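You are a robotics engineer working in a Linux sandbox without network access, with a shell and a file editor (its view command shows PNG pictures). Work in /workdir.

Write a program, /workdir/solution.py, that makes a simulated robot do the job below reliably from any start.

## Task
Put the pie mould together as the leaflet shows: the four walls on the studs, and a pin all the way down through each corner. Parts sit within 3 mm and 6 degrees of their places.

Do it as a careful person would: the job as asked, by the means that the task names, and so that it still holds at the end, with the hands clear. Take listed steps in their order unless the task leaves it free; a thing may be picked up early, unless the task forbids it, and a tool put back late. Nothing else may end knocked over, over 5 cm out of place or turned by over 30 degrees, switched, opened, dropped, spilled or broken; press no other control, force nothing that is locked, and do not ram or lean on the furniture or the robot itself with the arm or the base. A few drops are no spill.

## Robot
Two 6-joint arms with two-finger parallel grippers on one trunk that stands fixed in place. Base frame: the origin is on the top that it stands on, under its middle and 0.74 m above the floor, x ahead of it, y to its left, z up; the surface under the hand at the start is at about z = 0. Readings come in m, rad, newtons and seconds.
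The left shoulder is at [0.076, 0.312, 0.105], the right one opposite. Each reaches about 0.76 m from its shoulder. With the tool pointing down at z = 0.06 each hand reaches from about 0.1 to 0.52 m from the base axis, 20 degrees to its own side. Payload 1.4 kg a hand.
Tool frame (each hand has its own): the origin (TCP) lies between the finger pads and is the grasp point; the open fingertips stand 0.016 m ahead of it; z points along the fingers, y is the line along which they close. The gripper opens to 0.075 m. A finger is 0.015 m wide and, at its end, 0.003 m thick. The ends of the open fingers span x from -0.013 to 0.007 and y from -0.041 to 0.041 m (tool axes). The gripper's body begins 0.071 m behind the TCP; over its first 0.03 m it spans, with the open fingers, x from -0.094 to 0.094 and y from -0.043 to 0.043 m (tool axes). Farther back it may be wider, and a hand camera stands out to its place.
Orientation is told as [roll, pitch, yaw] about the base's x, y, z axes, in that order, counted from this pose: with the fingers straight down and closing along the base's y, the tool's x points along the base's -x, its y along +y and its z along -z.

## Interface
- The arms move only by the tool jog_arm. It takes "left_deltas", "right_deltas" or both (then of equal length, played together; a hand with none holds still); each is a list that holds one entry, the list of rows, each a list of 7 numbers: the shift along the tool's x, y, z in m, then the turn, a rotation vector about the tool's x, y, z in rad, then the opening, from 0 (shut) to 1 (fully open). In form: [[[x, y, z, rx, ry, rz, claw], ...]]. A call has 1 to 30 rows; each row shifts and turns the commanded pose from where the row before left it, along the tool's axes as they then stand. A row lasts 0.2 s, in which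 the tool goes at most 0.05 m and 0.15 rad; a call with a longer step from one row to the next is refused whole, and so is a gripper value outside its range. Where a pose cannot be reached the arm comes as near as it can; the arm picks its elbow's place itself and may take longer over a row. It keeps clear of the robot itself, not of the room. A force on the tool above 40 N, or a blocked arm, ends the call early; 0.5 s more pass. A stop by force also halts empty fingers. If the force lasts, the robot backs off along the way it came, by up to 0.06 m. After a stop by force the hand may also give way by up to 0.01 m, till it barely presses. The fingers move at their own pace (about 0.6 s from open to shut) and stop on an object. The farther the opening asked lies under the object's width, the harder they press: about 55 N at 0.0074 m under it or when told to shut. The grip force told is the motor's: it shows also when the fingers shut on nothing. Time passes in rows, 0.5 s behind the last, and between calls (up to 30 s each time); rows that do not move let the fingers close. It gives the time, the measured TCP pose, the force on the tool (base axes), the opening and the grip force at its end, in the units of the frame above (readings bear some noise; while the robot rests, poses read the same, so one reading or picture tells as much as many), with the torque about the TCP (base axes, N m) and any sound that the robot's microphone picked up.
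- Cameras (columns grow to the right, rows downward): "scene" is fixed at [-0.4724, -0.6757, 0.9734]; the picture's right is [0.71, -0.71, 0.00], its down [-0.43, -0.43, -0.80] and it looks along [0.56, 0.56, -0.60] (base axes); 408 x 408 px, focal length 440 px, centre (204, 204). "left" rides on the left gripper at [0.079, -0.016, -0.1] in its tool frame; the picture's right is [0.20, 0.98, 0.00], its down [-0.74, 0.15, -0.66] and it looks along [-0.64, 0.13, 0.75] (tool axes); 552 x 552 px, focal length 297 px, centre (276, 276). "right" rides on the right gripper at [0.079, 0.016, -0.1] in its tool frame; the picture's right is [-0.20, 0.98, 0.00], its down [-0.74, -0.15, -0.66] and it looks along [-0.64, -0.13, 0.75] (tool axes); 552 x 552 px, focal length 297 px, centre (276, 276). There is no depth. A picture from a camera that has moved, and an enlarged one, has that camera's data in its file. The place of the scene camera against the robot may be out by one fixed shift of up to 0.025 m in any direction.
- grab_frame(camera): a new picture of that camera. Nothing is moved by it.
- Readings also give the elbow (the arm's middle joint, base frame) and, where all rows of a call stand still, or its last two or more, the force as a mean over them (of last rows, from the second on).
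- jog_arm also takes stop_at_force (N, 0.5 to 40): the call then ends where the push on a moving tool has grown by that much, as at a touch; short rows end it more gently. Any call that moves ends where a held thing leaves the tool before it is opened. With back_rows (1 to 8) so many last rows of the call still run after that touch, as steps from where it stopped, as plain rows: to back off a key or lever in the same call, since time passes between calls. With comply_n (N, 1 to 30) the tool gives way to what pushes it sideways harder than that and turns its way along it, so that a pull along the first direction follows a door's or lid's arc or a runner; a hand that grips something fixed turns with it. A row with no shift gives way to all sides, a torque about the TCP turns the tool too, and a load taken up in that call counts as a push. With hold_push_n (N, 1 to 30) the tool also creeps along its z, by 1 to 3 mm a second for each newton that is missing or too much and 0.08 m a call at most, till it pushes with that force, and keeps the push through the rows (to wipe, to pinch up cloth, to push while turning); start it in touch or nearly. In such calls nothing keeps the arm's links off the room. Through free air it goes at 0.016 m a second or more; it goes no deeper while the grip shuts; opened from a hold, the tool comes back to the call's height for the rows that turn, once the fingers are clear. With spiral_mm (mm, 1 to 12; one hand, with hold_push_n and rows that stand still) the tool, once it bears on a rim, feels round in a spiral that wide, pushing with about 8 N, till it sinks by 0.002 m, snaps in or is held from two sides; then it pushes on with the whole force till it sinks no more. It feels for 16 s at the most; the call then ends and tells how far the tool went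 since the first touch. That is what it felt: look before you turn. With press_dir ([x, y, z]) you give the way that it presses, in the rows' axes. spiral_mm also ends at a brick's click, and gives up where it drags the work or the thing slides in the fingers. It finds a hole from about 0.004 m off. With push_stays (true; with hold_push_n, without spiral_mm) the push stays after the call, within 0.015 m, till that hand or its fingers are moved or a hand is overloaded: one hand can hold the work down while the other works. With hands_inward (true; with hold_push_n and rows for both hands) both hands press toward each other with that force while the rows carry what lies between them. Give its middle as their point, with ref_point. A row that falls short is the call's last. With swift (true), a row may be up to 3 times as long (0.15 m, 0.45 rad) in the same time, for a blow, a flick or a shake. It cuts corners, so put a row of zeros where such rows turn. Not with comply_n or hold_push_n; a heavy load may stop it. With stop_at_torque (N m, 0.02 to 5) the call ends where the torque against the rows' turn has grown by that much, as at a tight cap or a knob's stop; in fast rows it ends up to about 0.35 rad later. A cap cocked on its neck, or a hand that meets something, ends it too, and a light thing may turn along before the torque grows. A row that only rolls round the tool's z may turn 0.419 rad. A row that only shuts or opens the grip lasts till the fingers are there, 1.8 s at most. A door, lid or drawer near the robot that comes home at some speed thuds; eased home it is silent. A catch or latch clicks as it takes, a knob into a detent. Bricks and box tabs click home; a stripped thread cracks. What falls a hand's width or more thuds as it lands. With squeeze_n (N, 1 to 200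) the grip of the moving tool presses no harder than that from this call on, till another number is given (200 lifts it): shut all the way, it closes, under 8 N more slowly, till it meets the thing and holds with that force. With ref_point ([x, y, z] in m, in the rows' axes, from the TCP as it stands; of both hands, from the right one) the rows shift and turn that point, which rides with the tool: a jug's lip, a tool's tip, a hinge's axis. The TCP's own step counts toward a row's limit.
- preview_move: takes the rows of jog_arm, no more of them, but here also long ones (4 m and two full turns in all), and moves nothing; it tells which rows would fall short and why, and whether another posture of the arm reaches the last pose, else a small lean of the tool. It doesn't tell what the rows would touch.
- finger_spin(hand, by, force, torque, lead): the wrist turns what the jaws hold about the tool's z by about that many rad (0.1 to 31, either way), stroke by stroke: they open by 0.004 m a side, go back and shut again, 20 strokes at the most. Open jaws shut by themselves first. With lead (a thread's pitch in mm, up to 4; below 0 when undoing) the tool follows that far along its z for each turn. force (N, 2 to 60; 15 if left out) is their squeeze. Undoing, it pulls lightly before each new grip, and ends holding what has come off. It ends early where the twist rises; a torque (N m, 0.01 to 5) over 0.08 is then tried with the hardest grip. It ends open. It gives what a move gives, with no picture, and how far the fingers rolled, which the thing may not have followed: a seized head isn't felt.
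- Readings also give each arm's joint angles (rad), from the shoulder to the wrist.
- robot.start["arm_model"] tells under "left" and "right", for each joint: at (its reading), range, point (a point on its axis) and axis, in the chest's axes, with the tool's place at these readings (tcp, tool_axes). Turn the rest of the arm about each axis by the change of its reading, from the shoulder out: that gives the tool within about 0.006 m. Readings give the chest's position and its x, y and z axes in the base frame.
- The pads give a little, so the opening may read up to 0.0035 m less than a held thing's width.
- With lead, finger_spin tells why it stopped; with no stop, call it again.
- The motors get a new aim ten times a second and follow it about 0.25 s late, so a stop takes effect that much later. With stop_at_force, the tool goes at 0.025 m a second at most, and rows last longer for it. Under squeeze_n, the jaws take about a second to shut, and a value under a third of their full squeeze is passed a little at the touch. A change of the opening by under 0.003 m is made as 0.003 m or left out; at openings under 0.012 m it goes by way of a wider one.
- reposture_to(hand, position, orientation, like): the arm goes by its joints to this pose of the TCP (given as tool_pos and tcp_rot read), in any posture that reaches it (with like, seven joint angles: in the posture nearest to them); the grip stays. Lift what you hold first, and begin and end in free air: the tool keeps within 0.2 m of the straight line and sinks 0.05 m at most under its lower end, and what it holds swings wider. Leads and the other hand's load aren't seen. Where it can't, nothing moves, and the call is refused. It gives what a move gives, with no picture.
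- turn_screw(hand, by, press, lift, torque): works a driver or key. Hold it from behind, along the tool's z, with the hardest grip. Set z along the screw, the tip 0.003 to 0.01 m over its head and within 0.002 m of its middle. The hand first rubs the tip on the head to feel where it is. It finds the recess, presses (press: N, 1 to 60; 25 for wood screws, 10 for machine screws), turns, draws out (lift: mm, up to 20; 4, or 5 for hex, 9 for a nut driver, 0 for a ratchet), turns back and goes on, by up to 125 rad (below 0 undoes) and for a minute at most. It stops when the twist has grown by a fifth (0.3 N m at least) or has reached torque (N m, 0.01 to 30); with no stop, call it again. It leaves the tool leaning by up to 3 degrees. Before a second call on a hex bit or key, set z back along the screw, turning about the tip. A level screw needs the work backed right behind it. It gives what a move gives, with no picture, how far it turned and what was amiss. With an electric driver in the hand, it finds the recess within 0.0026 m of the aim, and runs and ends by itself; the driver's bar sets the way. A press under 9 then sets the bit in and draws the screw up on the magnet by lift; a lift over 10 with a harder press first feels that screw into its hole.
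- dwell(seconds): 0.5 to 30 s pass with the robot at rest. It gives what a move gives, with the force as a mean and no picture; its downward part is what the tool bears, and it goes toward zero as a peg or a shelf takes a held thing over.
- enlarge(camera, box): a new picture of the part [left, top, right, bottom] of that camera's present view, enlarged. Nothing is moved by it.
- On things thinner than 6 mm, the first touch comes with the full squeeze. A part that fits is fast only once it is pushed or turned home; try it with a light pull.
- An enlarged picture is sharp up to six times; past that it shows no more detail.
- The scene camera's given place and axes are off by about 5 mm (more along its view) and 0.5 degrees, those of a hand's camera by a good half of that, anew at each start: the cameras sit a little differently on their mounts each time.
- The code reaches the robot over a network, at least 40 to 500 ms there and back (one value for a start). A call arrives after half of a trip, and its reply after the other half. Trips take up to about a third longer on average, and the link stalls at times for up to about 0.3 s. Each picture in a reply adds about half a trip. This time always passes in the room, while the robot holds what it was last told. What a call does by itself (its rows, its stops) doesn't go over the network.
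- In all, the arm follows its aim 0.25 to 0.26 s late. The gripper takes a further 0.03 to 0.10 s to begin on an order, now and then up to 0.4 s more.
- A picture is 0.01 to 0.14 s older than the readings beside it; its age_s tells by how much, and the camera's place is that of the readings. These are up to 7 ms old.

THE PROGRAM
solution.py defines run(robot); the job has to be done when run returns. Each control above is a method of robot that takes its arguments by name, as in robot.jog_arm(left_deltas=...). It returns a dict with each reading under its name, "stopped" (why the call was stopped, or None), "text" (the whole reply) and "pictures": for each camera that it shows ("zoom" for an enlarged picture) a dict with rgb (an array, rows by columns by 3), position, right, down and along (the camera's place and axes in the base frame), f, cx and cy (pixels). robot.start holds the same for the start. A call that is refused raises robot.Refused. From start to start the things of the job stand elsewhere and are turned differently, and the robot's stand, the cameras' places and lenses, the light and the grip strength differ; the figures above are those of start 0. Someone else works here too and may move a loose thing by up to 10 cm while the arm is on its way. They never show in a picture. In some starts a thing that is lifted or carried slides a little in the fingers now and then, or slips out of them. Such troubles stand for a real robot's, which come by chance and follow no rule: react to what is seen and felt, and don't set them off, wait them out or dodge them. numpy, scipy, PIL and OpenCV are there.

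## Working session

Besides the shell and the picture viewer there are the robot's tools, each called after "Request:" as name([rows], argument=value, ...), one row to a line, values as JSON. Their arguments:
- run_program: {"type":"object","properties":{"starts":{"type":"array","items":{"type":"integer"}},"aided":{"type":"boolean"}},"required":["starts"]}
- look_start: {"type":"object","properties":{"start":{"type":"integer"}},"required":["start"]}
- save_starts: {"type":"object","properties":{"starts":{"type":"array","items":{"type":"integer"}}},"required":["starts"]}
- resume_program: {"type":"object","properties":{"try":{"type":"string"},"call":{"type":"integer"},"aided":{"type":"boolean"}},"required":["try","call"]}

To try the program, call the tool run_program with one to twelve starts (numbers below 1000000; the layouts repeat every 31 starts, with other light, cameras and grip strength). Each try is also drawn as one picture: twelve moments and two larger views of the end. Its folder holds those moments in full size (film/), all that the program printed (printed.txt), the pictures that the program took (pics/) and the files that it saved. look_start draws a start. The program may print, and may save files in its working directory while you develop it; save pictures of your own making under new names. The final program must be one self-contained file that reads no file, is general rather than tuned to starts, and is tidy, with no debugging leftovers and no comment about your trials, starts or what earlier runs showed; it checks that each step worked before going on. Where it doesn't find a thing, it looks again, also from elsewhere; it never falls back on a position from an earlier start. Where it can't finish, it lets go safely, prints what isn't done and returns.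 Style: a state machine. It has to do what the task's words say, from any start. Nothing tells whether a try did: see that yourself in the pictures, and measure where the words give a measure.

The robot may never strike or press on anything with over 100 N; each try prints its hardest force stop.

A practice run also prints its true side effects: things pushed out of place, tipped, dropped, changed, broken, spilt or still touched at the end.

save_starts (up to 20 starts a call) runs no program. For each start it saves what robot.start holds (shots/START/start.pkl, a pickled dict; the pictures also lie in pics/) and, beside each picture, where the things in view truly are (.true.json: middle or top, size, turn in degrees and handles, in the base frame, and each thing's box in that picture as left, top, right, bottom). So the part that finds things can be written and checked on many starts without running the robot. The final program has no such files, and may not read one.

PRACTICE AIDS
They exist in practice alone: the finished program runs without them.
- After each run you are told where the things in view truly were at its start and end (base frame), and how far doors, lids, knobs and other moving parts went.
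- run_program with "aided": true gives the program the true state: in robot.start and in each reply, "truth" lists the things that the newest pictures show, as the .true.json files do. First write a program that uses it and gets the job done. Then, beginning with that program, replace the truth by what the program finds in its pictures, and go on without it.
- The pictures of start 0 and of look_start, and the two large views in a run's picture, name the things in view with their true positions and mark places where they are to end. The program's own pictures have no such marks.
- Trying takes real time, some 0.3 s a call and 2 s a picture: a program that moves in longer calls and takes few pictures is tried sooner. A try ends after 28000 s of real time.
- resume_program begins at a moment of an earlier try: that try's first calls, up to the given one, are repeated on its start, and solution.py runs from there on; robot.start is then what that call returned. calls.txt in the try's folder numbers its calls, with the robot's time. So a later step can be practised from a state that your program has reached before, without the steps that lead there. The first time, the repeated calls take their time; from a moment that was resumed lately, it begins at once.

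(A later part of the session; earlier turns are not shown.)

```bash
cd /workdir; cat src/h_job.py
```

```text
# ------------------------------------------------------------------ the job, as a state machine

SURVEY = np.array([(-0.8, -0.25, 1.75, 1.45, 0.0, 0.0), (-0.03, -0.22, 1.63, 1.4, 0.76, -1.82),
                   (0.79, -0.56, 2.08, 1.47, 0.76, -1.83), (0.95, -0.2, 1.76, 1.49, 0.61, -1.37),
                   (0.01, -0.29, 1.7, 1.48, -0.69, 1.58), (-0.31, -0.06, 1.67, 1.46, -0.69, 1.86),
                   (-0.92, -0.36, 1.52, 1.47, -0.32, 1.81)])
# Heights over its place at which a part is lined up by eye, each with how closely, and how it goes on down.
PAUSES = {LONG_WALL: [(0.018, 0.9 * MM)], SHORT_WALL: [(0.036, 1.8 * MM), (0.016, 0.9 * MM)],
          PIN: [(0.062, 1.2 * MM)]}
PRESS = 0.003
DESCENT = {LONG_WALL: (-PRESS,), SHORT_WALL: (-PRESS,), PIN: (0.038, 0.012, -PRESS)}
FINGER_POINTS = np.array([(0, 0, 0.016), (0.02, 0, 0), (-0.02, 0, 0)])
PATIENCE = 4  # setbacks with a part in the hand, before it is put down and taken anew
MOST_SETBACKS, MOST_STATES = 25, 220


class Job:
    """The states are the methods from survey to give_up; each returns the next one."""

    def __init__(self, robot):
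        self.scene = Scene(robot)
        self.rig, self.belief, self.planner = self.scene.rig, self.scene.belief, Planner(self.scene)
        self.step, self.place, self.searches = None, None, 0

    def run(self):
        state, passed, setbacks = self.survey, 0, 0
        while state and setbacks < MOST_SETBACKS + 4:
            if (passed > MOST_STATES or setbacks >= MOST_SETBACKS) and state != self.finish:
                state = self.give_up
            try:
                state, passed = state(), passed + 1
            except (Setback, self.rig.robot.Refused) as trouble:
                print(f'Setback in {state.__name__}: {trouble}.')
                self.planner.caution += 3 * MM * isinstance(trouble, Cramped)
                state, setbacks = self.recover, setbacks + 1
        undone = [f'{len(self.scene.free_slots(shape))} of {count} {NAMES[shape]}s'
                  for shape, count in NEEDED.items() if self.scene.free_slots(shape)]
        print('Not in place: ' + ', '.join(undone) if undone else 'The pie mould is put together.')

    def survey(self):
        """Look over the whole table with both hands' cameras, from other places each time."""
        arms, views = self.rig.arms, []
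        if self.scene.bodies:
            for arm in arms:
                self.park(arm)
        else:
            self.rig.play({arm: [arm.q - (0, 0.3, 0, 0, 0, 0)] for arm in arms})
        for arm in arms:
            self.rig.set_opening(arm, 0)
        for q in SURVEY + (REST - SURVEY) * self.scene.rng.uniform(0, 0.25 * min(self.searches, 1), SURVEY.shape):
            self.rig.play({arm: [mirrored(arm, q)] for arm in arms})
            views += [self.scene.capture(arm) for arm in arms]
        self.rig.play({arm: [mirrored(arm, REST)] for arm in arms})
        self.searches += 1
        self.scene.discover(views)
        return self.inspect if self.scene.fitted() else self.choose

    def choose(self):
        """Take the leaflet's steps in their order, but first clear the mould of loose parts."""
        missing, due = self.scene.missing(), self.scene.due()
        if missing and self.searches < 2:
            return self.survey
        if due is None:
            return self.inspect
        loose = [part for part in self.scene.every(*NEEDED) if part.slot is None]
        parts = [part for part in loose if part.shape is due]
        if FLOOR in missing or not parts:
            self.searches = 1
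            raise Setback(f'a {NAMES[FLOOR if FLOOR in missing else due]} is not to be seen')
        parts = [part for part in loose if self.scene.in_mould(part)][:1] or parts
        self.step = self.planner.next_step(parts, self.scene.free_slots(parts[0].shape))
        return self.fetch

    def fetch(self):
        """Look closely at the part, take it and lift it."""
        part, arm = self.step.part, self.step.arm
        self.park(self.rig.other(arm))
        if not self.spot(arm, part, corners(part)):
            self.lose(part)
        self.step = self.planner.next_step([part], [self.step.slot])
        arm = self.step.arm
        self.park(self.rig.other(arm))
        self.grasp(arm, part, self.step.grip)
        lifted = pick_way(arm, part.shape, arm.pose)[-1]
        if part.shape is PIN and self.step.grip.upright:
            self.ease_out(arm, part)
        self.rig.glide(arm, lifted)
        return self.carry

    def carry(self):
        """See how the part sits in the fingers, and decide what the hand can do with it."""
        arm, part = self.step.arm, self.step.part
        if not (self.look(arm, [part], corners(part))[part].seen or self.spot(self.rig.other(arm), part, corners(part))):
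            return self.set_aside
        if part.shape is not self.scene.due():
            return self.set_aside
        if not self.step.grip.upright:
            return self.hand_over
        options = []
        for slot in self.scene.free_slots(part.shape):
            costs, places = self.planner.slot_costs(arm, part, slot, inv(part.local)[None])
            options.append((costs[0] + 5 * (slot != self.step.slot), slot, places[0]))
        cost, slot, self.place = min(options, key=lambda option: option[0])
        if cost == np.inf or (slot != self.step.slot and part.shape in WALLS and cost > DETOUR):
            return self.set_aside
        self.step.slot = slot
        return self.line_up

    def hand_over(self):
        """Pass a part that was lying to the other hand, which takes it from its top."""
        giver, part, width = self.step.arm, self.step.part, self.step.grip.width
        taker, meeting = self.rig.other(giver), self.planner.meeting(self.step, inv(part.local))
        if meeting is None:
            return self.set_aside
        posture, grip = meeting
        self.park(taker)
        self.travel(giver, posture)
        self.look(giver, [part])
        if not self.spot(taker, part, corners(part)):
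            return self.set_aside
        self.grasp(taker, part, grip)
        self.step.arm, self.step.grip = taker, grip
        self.let_go(giver, width + 0.016)
        self.park(giver)
        return self.carry

    def set_aside(self):
        """Put the part down on a free spot, to take it anew."""
        self.put_down()
        return self.choose

    def line_up(self):
        """Bring the part over its place and line it up there, watched by both cameras."""
        arm, part, floor = self.step.arm, self.step.part, self.scene.floor
        helper, (first, closely) = self.rig.other(arm), PAUSES[part.shape][0]
        guides = [floor] + (self.scene.hinge_walls(self.place) if part.shape is PIN else [])
        for wall in guides[1:]:
            self.belief.loosen(wall, SEATED[wall.shape] / 2)
        self.travel(arm, arm.solve(self.tool_over(HOVER[part.shape])))
        self.look(arm, guides + [part])
        if self.misalignment(HOVER[part.shape]) > 0.015:
            return self.carry
        self.rig.settle(arm, self.tool_over(first + 0.016), self.aim_points(), 3 * MM)
        self.rig.settle(arm, self.tool_over(first), self.aim_points(), closely)
        lane = arm.solve(np.array([*backed(self.tool_over(0), 0, 1), self.tool_over(0.04)]))
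        if not self.spot(helper, part, apply(part.pose, AIM_POINTS[part.shape]), guides, lane):
            raise Setback(f'the {NAMES[part.shape]} is not to be seen in the fingers')
        self.look(arm, guides + [part], apply(part.pose, AIM_POINTS[part.shape]))
        for height, closely in PAUSES[part.shape]:
            self.align(height, closely, guides)
        if self.planner.put_costs(arm, part, inv(part.local), floor.pose @ self.place, least=-2 * MM) == np.inf:
            raise Setback(f'the {NAMES[part.shape]} has turned in the fingers')
        return self.lower

    def lower(self):
        """Lower the part into its place, and let go once it is down."""
        arm, part, floor = self.step.arm, self.step.part, self.scene.floor
        for height in DESCENT[part.shape]:
            self.descend(height)
            if height == DESCENT[PIN][0]:
                self.watch_both([floor])
                if self.misalignment(height) > 0.006:
                    raise Setback('the pin has missed the hole')
        self.belief.loosen(floor, PUSHED / 150)
        if part.shape in WALLS:
            self.watch_both([floor])
            if self.scene.berth(part, floor, SLOTS[part.shape], 1.5) is None:
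                raise Setback(f'the {NAMES[part.shape]} does not sit on the studs')
        self.belief.put(part, floor, self.place, SEATED[part.shape])
        self.let_go(arm, RELEASE)
        return self.check

    def check(self):
        """See that the part sits in its place now that the fingers are off it."""
        part, helper = self.step.part, self.rig.other(self.step.arm)
        if not self.sitting(helper, [part]):
            self.examine(helper, part)
        part.slot = self.step.slot
        return self.choose

    def inspect(self):
        """Go over all fitted parts again."""
        doubtful = self.scene.fitted()
        for arm in self.rig.arms:
            if doubtful:
                self.park(self.rig.other(arm))
                self.watch(arm, doubtful, np.vstack([corners(part) for part in doubtful]))
                sitting = self.sitting(arm, doubtful)
                doubtful = [part for part in doubtful if part not in sitting]
        for part in doubtful:
            self.examine(max(self.rig.arms, key=lambda arm: arm.side * part.pose[Y, 3]), part)
        return self.choose if any(map(self.scene.free_slots, NEEDED)) else self.finish

    def finish(self):
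        """Take the hands clear."""
        for arm in self.rig.arms:
            self.park(arm)

    def recover(self):
        """Get clear of everything, and go on with what the hands still hold."""
        self.get_clear()
        if not any(arm.load for arm in self.rig.arms):
            return self.choose
        part, grip = self.step.part, self.step.grip
        self.belief.put(part, self.step.arm, grip.flat(part.local), grip.doubt)
        self.step.setbacks += 1
        if self.step.setbacks < PATIENCE:
            return self.carry
        self.planner.discourage(part.shape, grip)
        return self.set_aside

    def give_up(self):
        self.get_clear()
        if any(arm.load for arm in self.rig.arms):
            self.step.setbacks += PATIENCE
            self.put_down()
        return self.finish

    # Looks that the states share.

    def look(self, arm, bodies, points=None):
        """Take a picture, enlarged around the points, and fit the bodies in it."""
        view = self.scene.capture(arm, points)
        return {body: self.scene.observe(view, body) for body in bodies}

    def watch(self, arm, bodies, points, keep_off=None, shun=()):
        self.rig.set_opening(arm, 0)
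        for posture in self.planner.viewpoints(arm, bodies, points, keep_off, shun):
            with suppress(NoWay):
                self.travel(arm, posture)
                break

    def spot(self, arm, part, points, guides=(), keep_off=None):
        """Look at a part, from elsewhere too if need be, and tell whether it was seen."""
        bodies, shun = [*guides, part], []
        holder = [part.parent] if part.parent in self.scene.bodies and part.parent not in guides else []
        for attempt in range(3):
            self.watch(arm, bodies, points, keep_off, shun)
            if self.look(arm, holder + bodies, None if attempt == 1 else points)[part].seen:
                return True
            shun.append(arm.camera.pose[:3, 3])
        return False

    def watch_both(self, guides):
        arm, part = self.step.arm, self.step.part
        points = apply(part.pose, AIM_POINTS[part.shape])
        fits = [self.look(each, guides + [part], points) for each in (self.rig.other(arm), arm)]
        for body in (self.scene.floor, part):
            if not any(fit[body].seen for fit in fits):
                raise Setback(f'the {NAMES[body.shape]} is not where it should be')

    def sitting(self, arm, parts):
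        """Those of the parts that a new picture shows all the way down in their places."""
        view = self.scene.capture(arm, np.vstack([corners(part) for part in parts]))
        self.scene.observe(view, self.scene.floor)
        return [part for part in parts if self.scene.sits(view, part)]

    def examine(self, arm, part):
        """Look closely at a part that should sit in its place, from several sides if need be."""
        self.park(self.rig.other(arm))
        shun = []
        for _ in range(3):
            self.watch(arm, [self.scene.floor, part], corners(part), shun=shun)
            if self.sitting(arm, [part]):
                return
            shun.append(arm.camera.pose[:3, 3])
        part.slot = None
        self.belief.loosen(part, STUCK[part.shape] + ASKEW / 4)
        raise Setback(f'the {NAMES[part.shape]} does not sit in its place')

    def lose(self, part):
        self.scene.forget(part)
        self.searches = 0
        raise Setback(f'the {NAMES[part.shape]} is not where it was')

    # Moves that the states share.

    def tool_over(self, height):
        """The tool's pose with the held part at this height over its place."""
        shape, aside = self.step.part.shape, (0, 0)
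        if shape is SHORT_WALL and height > 0.03:
            aside = 0.006 * self.place[:2, Y]  # clear of the long walls' ends
        if shape is PIN:
            walls = [wall for wall in self.scene.hinge_walls(self.place) if wall.shape is SHORT_WALL or height < 0.03]
            aside = self.scene.lead_in(self.place, walls)
        return self.scene.floor.pose @ shift(*aside, height) @ self.place @ inv(self.step.part.local)

    def align(self, height, closely, guides):
        """Move and look in turn, until the held part hangs right over its place."""
        name = NAMES[self.step.part.shape]
        for _ in range(5):
            if self.misalignment(height) > 0.015:
                raise Setback(f'the {name} or the mould has moved')
            if self.misalignment(height) < closely:
                return
            self.rig.settle(self.step.arm, self.tool_over(height), self.aim_points(), 0.65 * closely)
            self.watch_both(guides)
        if self.misalignment(height) > 2.2 * closely:
            raise Setback(f'the {name} does not line up')

    def descend(self, height):
        arm, T = self.step.arm, self.tool_over(height)
        self.rig.glide(arm, T, 0.004)
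        if self.rig.miss(arm, T, self.aim_points())[:, Z].mean() > 0.008:
            raise Setback(f'the {NAMES[self.step.part.shape]} does not go down')

    def aim_points(self):
        return apply(self.step.part.local, AIM_POINTS[self.step.part.shape])

    def misalignment(self, height):
        return norm(self.rig.miss(self.step.arm, self.tool_over(height), self.aim_points())[:, :2]).max()

    def travel(self, arm, goal):
        """Go through free air, and send an idle other arm out of the way if need be."""
        if joint_room(goal) < 0:
            raise Setback(f'the {arm.name} arm cannot reach that far')
        self.rig.drop_trim(arm)
        other = self.rig.other(arm)
        may_yield = other.load is None and not np.array_equal(goal, mirrored(arm, REST))
        if may_yield and self.planner.gaps(arm, goal[None], arm.hand(), [], self.planner.volume(other)) < 0.03:
            self.park(other)
        try:
            path = self.planner.route(arm, goal)
        except NoWay:
            if not may_yield:
                raise
            self.park(other)
            path = self.planner.route(arm, goal)
        self.rig.play({arm: np.repeat(path, 2, 0)}, 0.6 if arm.load else 1.0)

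    def park(self, arm):
        if norm(self.rig.aimed(arm) - mirrored(arm, REST)) > 0.05:
            self.travel(arm, mirrored(arm, REST))

    def grasp(self, arm, part, grip):
        """Come at the part along the fingers, look once more, and shut them on it."""
        try:
            self.reach_for(arm, part, grip)
        except Setback:
            self.planner.discourage(part.shape, grip)
            raise
        arm.load, self.rig.other(arm).load = part, None

    def reach_for(self, arm, part, grip):
        self.rig.set_opening(arm, grip.opening)
        self.travel(arm, arm.solve(pick_way(arm, part.shape, part.pose @ grip.pose)[2]))
        fit = self.look(arm, [part])[part]
        T, near, stand_off, _ = pick_way(arm, part.shape, part.pose @ grip.pose, grip.upright)
        off = norm(self.rig.miss(arm, stand_off, FINGER_POINTS)).max()
        if off > 0.015 or (fit.count > 25 and fit.quality < 0.33):
            raise Setback(f'the {NAMES[part.shape]} has moved')
        self.rig.settle(arm, near, FINGER_POINTS, 1.5 * MM)
        self.rig.glide(arm, T @ shift(z=PRESS * grip.grounded), 0.006)
        if not grip.grounded:
            self.rig.settle(arm, T, FINGER_POINTS, 1.2 * MM)
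        self.rig.grip(arm, 0)
        if not self.rig.holds(arm) or abs(self.rig.width[arm] - grip.width) > 5 * MM:
            self.let_go(arm, grip.opening)
            raise Setback(f'the fingers missed the {NAMES[part.shape]}')
        self.belief.put(part, arm, grip.flat(inv(T) @ part.pose), grip.doubt)

    def ease_out(self, arm, pin):
        """Rock a pin as it rises; wedged in its hole, it would lift the board and weigh the arm down."""
        low, high = arm.pose, shift(z=0.022) @ arm.pose
        for attempt in range(3):
            if attempt:
                self.rig.glide(arm, low)
            self.rig.rock(arm, (pin.pose @ shift(z=-0.052))[:3, 3], 0.012)
            self.rig.glide(arm, high)
            if self.rig.miss(arm, high, FINGER_POINTS)[:, Z].mean() > -0.004:
                break

    def let_go(self, arm, opening):
        arm.load = None
        self.rig.grip(arm, opening)
        self.rig.glide(arm, arm.pose @ shift(z=-STAND_OFF))

    def put_down(self):
        """Put the held part on a free spot or, if that has failed again and again, right below."""
        arm, part = self.step.arm, self.step.part
        if self.step.setbacks < 2 * PATIENCE:
            place = self.planner.spare_place(self.step)
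            self.travel(arm, arm.solve(shift(z=HOVER[part.shape]) @ place @ inv(part.local)))
            self.spot(self.rig.other(arm), part, corners(part))
            height = 0.038 if part.shape is PIN else 0.012
            self.rig.settle(arm, shift(z=height) @ place @ inv(part.local), self.aim_points(), 1 * MM)
        else:
            place = self.planner.landing(arm)
        self.rig.glide(arm, shift(z=-PRESS) @ place @ inv(part.local), 0.004)
        self.belief.put(part, None, place, spread(2, 2))
        self.let_go(arm, self.step.grip.width + RELEASE)

    def get_clear(self):
        """Open empty hands and draw them back, then lift what is held out of harm's way."""
        for arm in sorted(self.rig.arms, key=lambda arm: arm.load is not None):
            if arm.load and not self.rig.holds(arm):
                part, arm.load = arm.load, None
                self.lose(part)
            if arm.load is None and self.rig.holds(arm):
                self.rig.grip(arm, self.rig.width[arm] + RELEASE)
            if self.planner.gaps(arm, arm.q[None], arm.hand(), self.scene.besides(arm.load)) < 0.012:
                ways = shift(z=np.array([0.07, 0.035])) @ arm.pose if arm.load else backed(arm.pose, 1, 0.5)
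                for way in ways[joint_room(arm.solve(ways)) > 0.01][:1]:
                    self.rig.glide(arm, way)


def run(robot):
    Job(robot).run()
```

```bash
cd /workdir; cat src/e_rig.py src/f_scene.py
```

```text
# ------------------------------------------------------------------ driving the robot

JOINT_STICTION = np.array([2.5, 4.0, 7.0, 5.0, 2.0, 2.5]) * 1e-3
JOINT_LEEWAY = np.array([0.005, 0.3, 0.18, 0.005, 0.005, 0.005])


class Setback(Exception):
    """A step didn't go as planned."""


class NoWay(Setback):
    """No way was found, and nothing has moved."""


class Cramped(Setback):
    """An arm stopped short to keep clear of the robot itself."""


def between(A, B, share):
    step = to_twist(inv(A) @ B)
    return A @ from_twist(step * share)


def size_of(T):
    """How far and by what angle a motion goes."""
    twist = to_twist(T)
    return norm(twist[:3]), norm(twist[3:])


def read_tool(reply, name):
    rotation = Rotation.from_euler('xyz', reply[name + '_tcp_rot'])
    return pose(rotation, reply[name + '_tool_pos']) @ TOOL_DOWN


def read_camera(picture):
    axes = np.transpose([picture['right'], picture['down'], picture['along']])
    return pose(Rotation.from_matrix(axes), picture['position'])


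class Rig:
    """Turns joint paths into rows, and keeps the arms' readings up to date."""

    def __init__(self, robot, belief):
        self.robot, self.arms = robot, []
        # An arm's aim is what it was told, less the trim that makes up for its sag.
        self.told, self.aim, self.claw, self.width, self.skew = {}, {}, {}, {}, {}
        for name, side in SIDES.items():
            tool = read_tool(robot.start, name)
            arm = Arm(belief, name, inverse(side, tool))
            self.arms.append(arm)
            self.told[arm], self.aim[arm], self.claw[arm], self.width[arm] = tool, tool, 1.0, FULL_OPENING
            # A camera's given place is off from the tool's readings by a fixed shift and turn.
            given, meant = read_camera(robot.start['pictures'][name]), tool @ MOUNTS[name]
            self.skew[arm] = meant[:3, :3] @ given[:3, :3].T, meant[:3, 3] - given[:3, 3]

    def other(self, arm):
        return self.arms[1 - self.arms.index(arm)]

    def state(self):
        return [(arm.q, arm.opening) for arm in self.arms]

    def restore(self, state):
        for arm, (q, opening) in zip(self.arms, state):
            arm.moved_to(q)
            arm.opening = opening

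    def aimed(self, arm):
        return inverse(arm.side, self.aim[arm])

    def drop_trim(self, arm):
        self.aim[arm] = self.told[arm]

    def _rows(self, arm, postures, pace):
        """Tool poses, one for each row, that pass through the postures."""
        poses, q = [], self.aimed(arm)
        for goal in postures:
            for count in range(1, 500):
                stretch = forward(arm.side, np.linspace(q, goal, count + 1))
                sizes = np.array([size_of(step) for step in inv(stretch[:-1]) @ stretch[1:]])
                if (sizes < np.multiply(pace, (0.048, 0.145))).all():
                    break
            poses, q = poses + list(stretch[1:]), goal
        return poses

    def play(self, paths, pace=1.0, **options):
        """Move arms together through lists of postures."""
        poses = {arm: self._rows(arm, path, pace) for arm, path in paths.items()}
        length = max(map(len, poses.values()))
        for first in range(0, length, 30):
            deltas = {}
            for arm, own in poses.items():
                rows = []
                for i in range(first, min(first + 30, length)):
                    target = own[min(i, len(own) - 1)]
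                    step = to_twist(inv(self.aim[arm]) @ target)
                    rows.append([*step.tolist(), self.claw[arm]])
                    self.aim[arm], self.told[arm] = target, self.told[arm] @ from_twist(step)
                deltas[arm.name + '_deltas'] = [rows]
            reply = self.robot.jog_arm(**deltas, **options)
            self._take_in(reply)
            trouble = reply['stopped'] or next((key for key in reply if 'reach' in key), None)
            if trouble:
                for arm in paths:
                    self.aim[arm] = self.told[arm] = read_tool(reply, arm.name)
                raise (Cramped if 'reach' in trouble or 'body' in trouble else Setback)(trouble)

    def _take_in(self, reply):
        for arm in self.arms:
            arm.moved_to(inverse(arm.side, read_tool(reply, arm.name)))
            self.width[arm] = reply[arm.name + '_grip_width']
            arm.opening = max(self.width[arm], 0 if arm.load is None else 3 * MM)

    def line(self, arm, T, step=0.01):
        """Postures along the straight way from the aim to the true tool pose T."""
        start = arm.pose_at(self.aimed(arm))
        far, angle = size_of(inv(start) @ T)
        count = int(max(far / step, angle / (6 * step))) + 1
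        postures = arm.solve(np.array([between(start, T, (i + 1) / count) for i in range(count)]))
        if joint_room(postures, JOINT_LEEWAY).min() < 0:
            raise Setback(f'the {arm.name} arm cannot reach that far')
        return postures

    def glide(self, arm, T, step=0.01, **options):
        """Go straight to T, leading each joint by what its friction would leave it behind."""
        postures = self.line(arm, T, step)
        lead = JOINT_STICTION * np.tanh((postures[-1] - arm.q) / 0.003)
        self.play({arm: [*(postures + lead), postures[-1] + lead, postures[-1]]}, **options)

    def rock(self, arm, pivot, rise):
        """Raise the tool while it wobbles about a point."""
        phase, pivot = np.linspace(0, 4 * np.pi, 13), shift(*pivot)
        wobble = turn(X, 2 * DEG * np.cos(phase)) @ turn(Y, 2 * DEG * np.sin(phase))
        postures = arm.solve(shift(z=rise * phase / phase[-1]) @ pivot @ wobble @ inv(pivot) @ arm.pose)
        self.play({arm: np.clip(postures[np.isfinite(postures).all(1)], JOINT_LOW + 0.02, JOINT_HIGH - 0.02)})

    def miss(self, arm, T, points):
        """How far points that ride with the tool are from where they would be with it at T."""
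        return apply(arm.pose, points) - apply(T, points)

    def settle(self, arm, T, points, tolerance):
        """Glide to T again and again, trimming the aim, until the readings agree."""
        miss = self.miss(arm, T, points)
        for attempt in range(4):
            if norm(miss * (1, 1, 0.6)).max() < tolerance:
                break
            self.glide(arm, T)
            miss = self.miss(arm, T, points)
            if attempt and miss[:, Z].mean() > 5 * MM:
                raise Setback(f'the {arm.name} hand does not get down')
            share = np.interp(norm(miss.mean(0)), (3 * MM, 9 * MM), (0.35, 0.7))
            self.aim[arm] = between(self.aim[arm], forward(arm.side, arm.q), share)

    def set_opening(self, arm, opening):
        """The fingers go there with the arm's next move."""
        self.claw[arm] = float(np.clip(opening / FULL_OPENING, 0, 1))
        arm.opening = max(arm.opening, min(opening, FULL_OPENING))

    def grip(self, arm, opening, **options):
        self.set_opening(arm, opening)
        self.play({arm: [self.aimed(arm)] * 2}, **options)

    def holds(self, arm):
        return self.claw[arm] == 0 and self.width[arm] > 1.2 * MM

    def lens(self, arm):
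        picture = self.robot.start['pictures'][arm.name]
        return Lens(arm.camera.pose, picture['f'], (picture['cx'], picture['cy']), len(picture['rgb']))

    def picture(self, arm, box=None):
        if box is None:
            picture = self.robot.grab_frame(camera=arm.name)['pictures'][arm.name]
        else:
            picture = self.robot.enlarge(camera=arm.name, box=box)['pictures']['zoom']
        camera, (skew, offset) = read_camera(picture), self.skew[arm]
        camera[:3, :3], camera[:3, 3] = skew @ camera[:3, :3], camera[:3, 3] + offset
        arm.moved_to(inverse(arm.side, camera @ inv(MOUNTS[arm.name])))
        return picture


# ------------------------------------------------------------------ finding and following things

NEEDED = {LONG_WALL: 2, SHORT_WALL: 2, PIN: 4}
NAMES = {FLOOR: 'mould floor', LONG_WALL: 'long wall', SHORT_WALL: 'short wall', PIN: 'pin',
         LEAFLET: 'leaflet', **{shape: 'parts board' for shape in STANDS}}
# How the parts stand or lie on a level surface, and (roll, pitch) where an edge props them up.
TILTS = {LONG_WALL: (0, 90, -100), SHORT_WALL: (0, 90, -95), PIN: (93,)}
PROPPED = {LONG_WALL: [(roll, pitch) for roll in (-14, 0, 14, 90, -100) for pitch in (-5, 5)],
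           SHORT_WALL: [(-14, 0), (14, 0), (0, -12), (0, 12), (75, 0), (107, 0), (-80, 0), (-110, 0)],
           PIN: [(80, 0), (105, 0)]}
TABLE_AREA = np.array([(0.08, -0.62), (0.68, 0.72)])
FINEST_ZOOM = 3 / MM

# How far a part may be off when it sits in its place, when it has stuck on its way down and when it
# lies askew; how a thing may be pushed over the table, and how it may slide between the pads.
SEATED = {LONG_WALL: spread((0.6, 0.6, 0.15), (0.5, 0.1, 0.6)),
          SHORT_WALL: spread((0.6, 0.6, 0.15), (0.8, 0.3, 1.8)), PIN: spread((0.9, 0.9, 0.3), (1, 1, 8))}
STUCK = {LONG_WALL: spread((1.5, 1.5, 4), (3, 2, 1)), SHORT_WALL: spread((1.5, 1.5, 4), (3, 4, 2)),
         PIN: spread((0.1, 0.1, 6), 0.1)}
ASKEW = spread(3, 4)
PUSHED, SLID = spread((8, 8, 0.3), (0.1, 0.1, 6)), spread((3.5, 0.1, 3.5), (0.2, 6, 0.2))


def resting(shape, roll, pitch=0):
    """The pose of a shape that is tilted so far and rests with its middle over the origin."""
    T = turn(Y, pitch * DEG) @ turn(X, roll * DEG) @ shift(*-shape.extent.mean(0))
    return shift(z=-(apply(T, shape.points)[:, Z] - abs(shape.radius)).min()) @ T


def corners(body):
    return apply(body.pose, body.shape.corners)


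def evidence(fit):
    return (fit.quality - 0.33) * np.sqrt(fit.count)


class Scene:
    """The bodies whose places are known, and the looking that keeps them known."""

    def __init__(self, robot):
        self.belief, self.rng = Belief(), np.random.default_rng(0)
        self.rig, self.bodies, self.lost = Rig(robot, self.belief), [], []

    @property
    def floor(self):
        return self.every(FLOOR)[0]

    def every(self, *shapes):
        return [body for body in self.bodies if body.shape in shapes]

    def besides(self, *bodies):
        return [body for body in self.bodies if body not in bodies]

    def fitted(self):
        return [body for body in self.bodies if body.slot is not None]

    def missing(self):
        return [shape for shape in NAMES if len(self.every(shape)) < NEEDED.get(shape, 1)]

    def free_slots(self, shape):
        taken = [part.slot for part in self.every(shape)]
        return [slot for slot in range(NEEDED[shape]) if slot not in taken]

    def due(self):
        """The kind of part that the leaflet asks for next."""
        return next(filter(self.free_slots, NEEDED), None)

    def in_mould(self, part):
        points = apply(inv(self.floor.pose) @ part.pose, part.shape.points)
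        return (abs(points[:, :2]) < FLOOR.extent[1, :2]).all(1).any()

    def add(self, shape, T, cov):
        self.bodies.append(Body(self.belief, None, T, cov, shape))
        return self.bodies[-1]

    def forget(self, part):
        self.bodies.remove(part)
        self.lost.append((part.shape, part.pose))

    def berth(self, part, holder, places, lenience):
        """Which of the places in the holder's frame the part is at, if any."""
        points = SEAT_POINTS[part.shape]
        misses = apply(inv(holder.pose) @ part.pose, points) - apply(places, points)
        misses[..., Z] *= np.where(misses[..., Z] < 0, 0.4, 1)
        found = np.flatnonzero((norm(misses / (2.8 * MM, 2.8 * MM, 2 * MM)) < lenience).all(1))
        return int(found[0]) if len(found) else None

    def seat(self, part, lenience=1.0):
        """Tie a part to the slot or the post in which it is seen to sit."""
        holders = [(self.floor, SLOTS[part.shape])]
        holders += [(board, STANDS[board.shape]) for board in self.every(*STANDS) if part.shape is PIN]
        for holder, places in holders:
            index = self.berth(part, holder, places, lenience)
            if index is not None:
                spin = heading(inv(holder.pose @ places[index]) @ part.pose) * (part.shape is PIN)
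                self.belief.put(part, holder, places[index] @ turn(Z, spin), SEATED[part.shape])
                part.slot = index if holder is self.floor else None

    def hinge_walls(self, place):
        """The fitted walls whose knuckles take a pin at this place."""
        return [wall for wall in self.fitted() if wall.shape in WALLS and (inv(wall.local) @ place)[Y, 3] > 0]

    def lead_in(self, place, walls):
        """How far beside its place a pin meets the knuckles of these walls, as they stand."""
        offsets = []
        for wall in walls:
            along, up = (CORNER[Y], WALL_TOP) if wall.shape is SHORT_WALL else (CORNER[X], WALL_TOP / 2)
            mouths = apply(wall.local, np.array([(x, KNUCKLE_OUT, up) for x in (-along, along)]) * MM)
            offsets.append(min(mouths[:, :2] - place[:2, 3], key=norm))
        return np.mean(offsets, 0) if offsets else np.zeros(2)

    # Following known things.

    def mask_robot(self, lens, arm):
        lens.pose = arm.camera.pose
        lens.uncover()
        for each in self.rig.arms:
            links = arm_balls(each.side, each.q + each.error, body_balls(each.side))
            lens.cover([apply(each.pose, piece) for piece in hand_pieces(each.opening)],
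                       carry(each.stand.pose, links[:LINK_BALLS] if each is arm else links))

    def looks_of(self, body):
        """The shape to match for a body, and the bodies that may hide it."""
        parts = self.fitted() if body.shape is FLOOR else []
        return Assembly(body, parts) if parts else body.shape, self.besides(body, *parts)

    def foresee(self, arm, q, bodies):
        """What a picture from this posture would tell about each of the bodies."""
        present, arm.q = arm.q, q
        lens = self.rig.lens(arm)
        self.mask_robot(lens, arm)
        outlines = [Outline(lens, body.shape, body.pose, self.besides(body)) for body in bodies]
        arm.q = present
        return [(outline.pull.T * outline.trust(0.5)) @ outline.pull for outline in outlines]

    def capture(self, arm, points=None):
        """A picture, enlarged around the points where they fill little of it."""
        box = None
        if points is not None:
            lens, seen = self.rig.lens(arm), apply(inv(arm.camera.pose), points)
            pixels, scale = lens.pixels(seen), lens.f / max(seen[:, Z].mean(), 0.05)
            side = max(np.ptp(pixels, axis=0).max() + 0.09 * scale, lens.size * scale / FINEST_ZOOM)
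            if side < 0.75 * lens.size:
                corner = np.clip((pixels.min(0) + pixels.max(0) - side) / 2, 0, lens.size - side).astype(int)
                box = [*corner.tolist(), *(corner + int(side)).tolist()]
        view = View(self.rig.picture(arm, box), arm, self.rig.state())
        self.mask_robot(view, arm)
        return view

    def observe(self, view, body, may_move=True):
        """Fit a body in a view and learn from it."""
        camera, (shape, screens) = view.arm.camera, self.looks_of(body)
        view.pose = camera.pose
        slack = self._slack(view, body) if may_move else None
        if slack is not None and body.parent in self.rig.arms:
            self.belief.loosen(body, slack / 100)
        cov = 2 * self.belief.doubt(camera, body) + spread(0.4, 0.3)
        fit = fit_shape([view], shape, body.pose, cov, screens, self.rng)
        # The less likely the pose that was found, the clearer its edges have to be.
        change = to_twist(inv(body.pose) @ fit.pose)
        fit.quality -= np.clip(0.01 * (change @ np.linalg.solve(cov, change) - 6), 0, 0.1)
        if slack is not None and fit.count > 12 and fit.quality < 0.66:
            near = fit_shape([view], shape, body.pose, cov + slack, screens, self.rng)
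            rivals = [near] if near.quality > max(fit.quality + 0.07, 0.49) else []
            if max(fit.quality, near.quality) < 0.55:
                far = [fit_shape([view], shape, T, cov + slack / 2, screens, self.rng)
                       for T in self._far_guesses(view, body)]
                rivals += [other for other in far if other.quality > max(fit.quality + 0.12, 0.5)
                           and other.count > 0.3 * len(body.shape.points)
                           and self._has_room(body.shape, other.pose, screens)]
            rivals = [other for other in rivals if other.count > 0.6 * fit.count]
            if rivals:
                fit = max(rivals, key=evidence)
                body.local = body.local @ inv(body.pose) @ fit.pose
                self.belief.loosen(body, slack)
                if body.shape is FLOOR:
                    view.arm.stumble()
        if fit.seen:
            self.belief.fuse(camera, body, fit)
        return fit

    def sits(self, view, part):
        """Whether a view shows the part all the way down, though the fit starts from higher up."""
        view.pose, points = view.arm.camera.pose, SEAT_POINTS[part.shape]
        cov = self.belief.doubt(view.arm.camera, part) + spread(0.4, 0.3) + STUCK[part.shape]
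        fit = fit_shape([view], part.shape, part.pose @ shift(z=4 * MM), cov, self.besides(part), self.rng)
        miss = apply(inv(self.floor.pose) @ fit.pose, points) - apply(part.local, points)
        return fit.seen and miss[:, Z].max() < 2.5 * MM and norm(miss[:, :2]).max() < 3 * MM

    def _slack(self, view, body):
        """How a body may have moved since it was last seen, if the view can tell."""
        if body.parent is None:
            pushed = transfer(PUSHED, inv(body.pose) @ shift(*corners(body).mean(0)))
            return pushed + ASKEW / 2 if body.shape in NEEDED else pushed
        if body.parent in self.rig.arms:
            return None if body.shape is PIN and body.parent is view.arm else transfer(SLID, inv(body.local))
        return ASKEW if body.parent is self.floor and body.slot is None else None

    def _far_guesses(self, view, body):
        """Where a body may be that has swung in the fingers or was moved by someone."""
        if body.parent in self.rig.arms:
            return body.parent.pose @ turn(Y, np.array([-40, -18, 18, 40]) * DEG) @ body.local
        if body.parent is not None:
            return []
        centre = corners(body).mean(0)[:2]
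        chart = Chart([view], centre - 0.13, centre + 0.13)
        return [T for _, T in chart.search(body.shape, shift(*-centre) @ body.pose, 0, 3, 75 * DEG)]

    # Finding missing things.

    def review(self, views, bodies, may_move=False):
        """Go through earlier views again, to learn where their cameras were."""
        present = self.rig.state()
        for view in views:
            self.rig.restore(view.state)
            view.pose = view.arm.camera.pose
            for body in bodies:
                if len(Outline(view, body.shape, body.pose).weight) > 70:
                    self.observe(view, body, may_move)
            self.mask_robot(view, view.arm)
        self.rig.restore(present)

    def discover(self, views):
        """Add the missing things that the views show, the large ones first."""
        known = FLOOR not in self.missing()
        if not known and not self._find_floor(views):
            return
        self.review(views, self.every(FLOOR, *STANDS), known)
        boards = [shape for shape in STANDS if shape in self.missing()]
        if boards:
            chart = self._chart(views)
            guesses = [(shape, T) for shape in boards for _, T in chart.search(shape, np.eye(4), 0, 3)]
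            self._admit(views, guesses, spread((8, 8, 0.3), (0.05, 0.05, 2)), 2 * PUSHED)
            self.review(views, self.every(FLOOR, *STANDS))
        if LEAFLET in self.missing():
            guesses = [(LEAFLET, T) for _, T in self._chart(views).search(LEAFLET, LEAFLET_REST, 0.5, 2)]
            self._admit(views, guesses, spread((8, 25, 4), 2), spread(4, 1))
        self._find_parts(views, WALLS)
        if PIN in self.missing():
            guesses = [(PIN, T) for board in self.every(*STANDS) for T in board.pose @ STANDS[board.shape]]
            self._admit(views, guesses, spread(2, (2, 2, 8)), spread(2, 3))
        self._find_parts(views, (PIN,))

    def _find_floor(self, views):
        """The arms' errors aren't known yet, so each view is searched on its own."""
        found = []
        for view in views:
            _, T = Chart([view], *TABLE_AREA).search(FLOOR, np.eye(4), 0.4, 1)[0]
            found.append(fit_shape([view], FLOOR, T, spread(12, 4), (), self.rng))
            if sum(evidence(fit) > 4 for fit in found) > 1:
                break
        fit = max(found, key=evidence)
        if evidence(fit) > 3:
            T = shift(*fit.pose[:2, 3]) @ turn(Z, heading(fit.pose))
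            return self.add(FLOOR, T, spread((25, 25, 0.3), (0.05, 0.05, 5)))

    def _find_parts(self, views, shapes, propped=False):
        """Search again after each find, as the edges of a clear part may have outshone another."""
        shapes = [shape for shape in shapes if shape in self.missing()]
        if not shapes:
            return
        chart, guesses = self._chart(views), [(shape, T) for shape, T in self.lost if shape in shapes][-2:]
        for shape in shapes:
            rests = [shift(z=z) @ resting(shape, tilt) for tilt in TILTS[shape] for z in (0, BOARD_TOP * MM)]
            rests += [resting(shape, *tilts) for tilts in PROPPED[shape] if propped]
            found = [guess for rest in rests for guess in chart.search(shape, rest, 0, 4)]
            guesses += [(shape, T) for _, T in sorted(found, key=lambda guess: -guess[0])[:2 * len(rests) + 4]]
        known = len(self.bodies)
        self._admit(views, guesses, spread(4, 3.5), spread(2.5, 2), 1.5 if propped else 3)
        if len(self.bodies) > known or not propped:
            self._find_parts(views, shapes, True)

    def _chart(self, views):
        """A chart without the edges that known bodies account for."""
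        for view in views:
            for body in self.bodies:
                if body.shape is LEAFLET:
                    view.cover([corners(body)])
                else:
                    view.cover_edges(Outline(view, body.shape, body.pose, self.besides(body)))
        return Chart(views, *TABLE_AREA)

    def _admit(self, views, guesses, doubt, cov, least=1.5):
        """Fit each guess to all views, and add the clearest that have room among the known bodies."""
        fits = [(shape, fit_shape(views, shape, T, doubt, self.bodies, self.rng)) for shape, T in guesses]
        for shape, fit in fits:
            if shape not in NEEDED:
                apart = [fit_shape([view], shape, fit.pose, spread(5, 1), self.bodies, self.rng)
                         for view in views]
                fit.quality = np.average([f.quality for f in apart], weights=[f.count + 1e-9 for f in apart])
        for shape, fit in sorted(fits, key=lambda pair: -evidence(pair[1])):
            if shape in self.missing() and evidence(fit) > least and self._has_room(shape, fit.pose, self.bodies):
                body = self.add(shape, fit.pose, cov)
                if shape in NEEDED:
                    self.seat(body, 2.5)

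    def _has_room(self, shape, T, bodies):
        points = shape.points[shape.points[:, Z] > -0.025]
        for body in bodies:
            own = apply(inv(body.pose) @ T, points)
            low, high = body.shape.extent
            if body.shape is shape or (body.slot is None and (shape in NEEDED) == (body.shape in NEEDED)):
                clash = ((own > low - 2 * MM) & (own < high + 2 * MM)).all(1)
            else:
                clash = body.shape.distance(own) < -3.5 * MM
            if clash.mean() > 0.06:
                return False
        return shape not in NEEDED or apply(T, points)[:, Z].min() > -8 * MM
```

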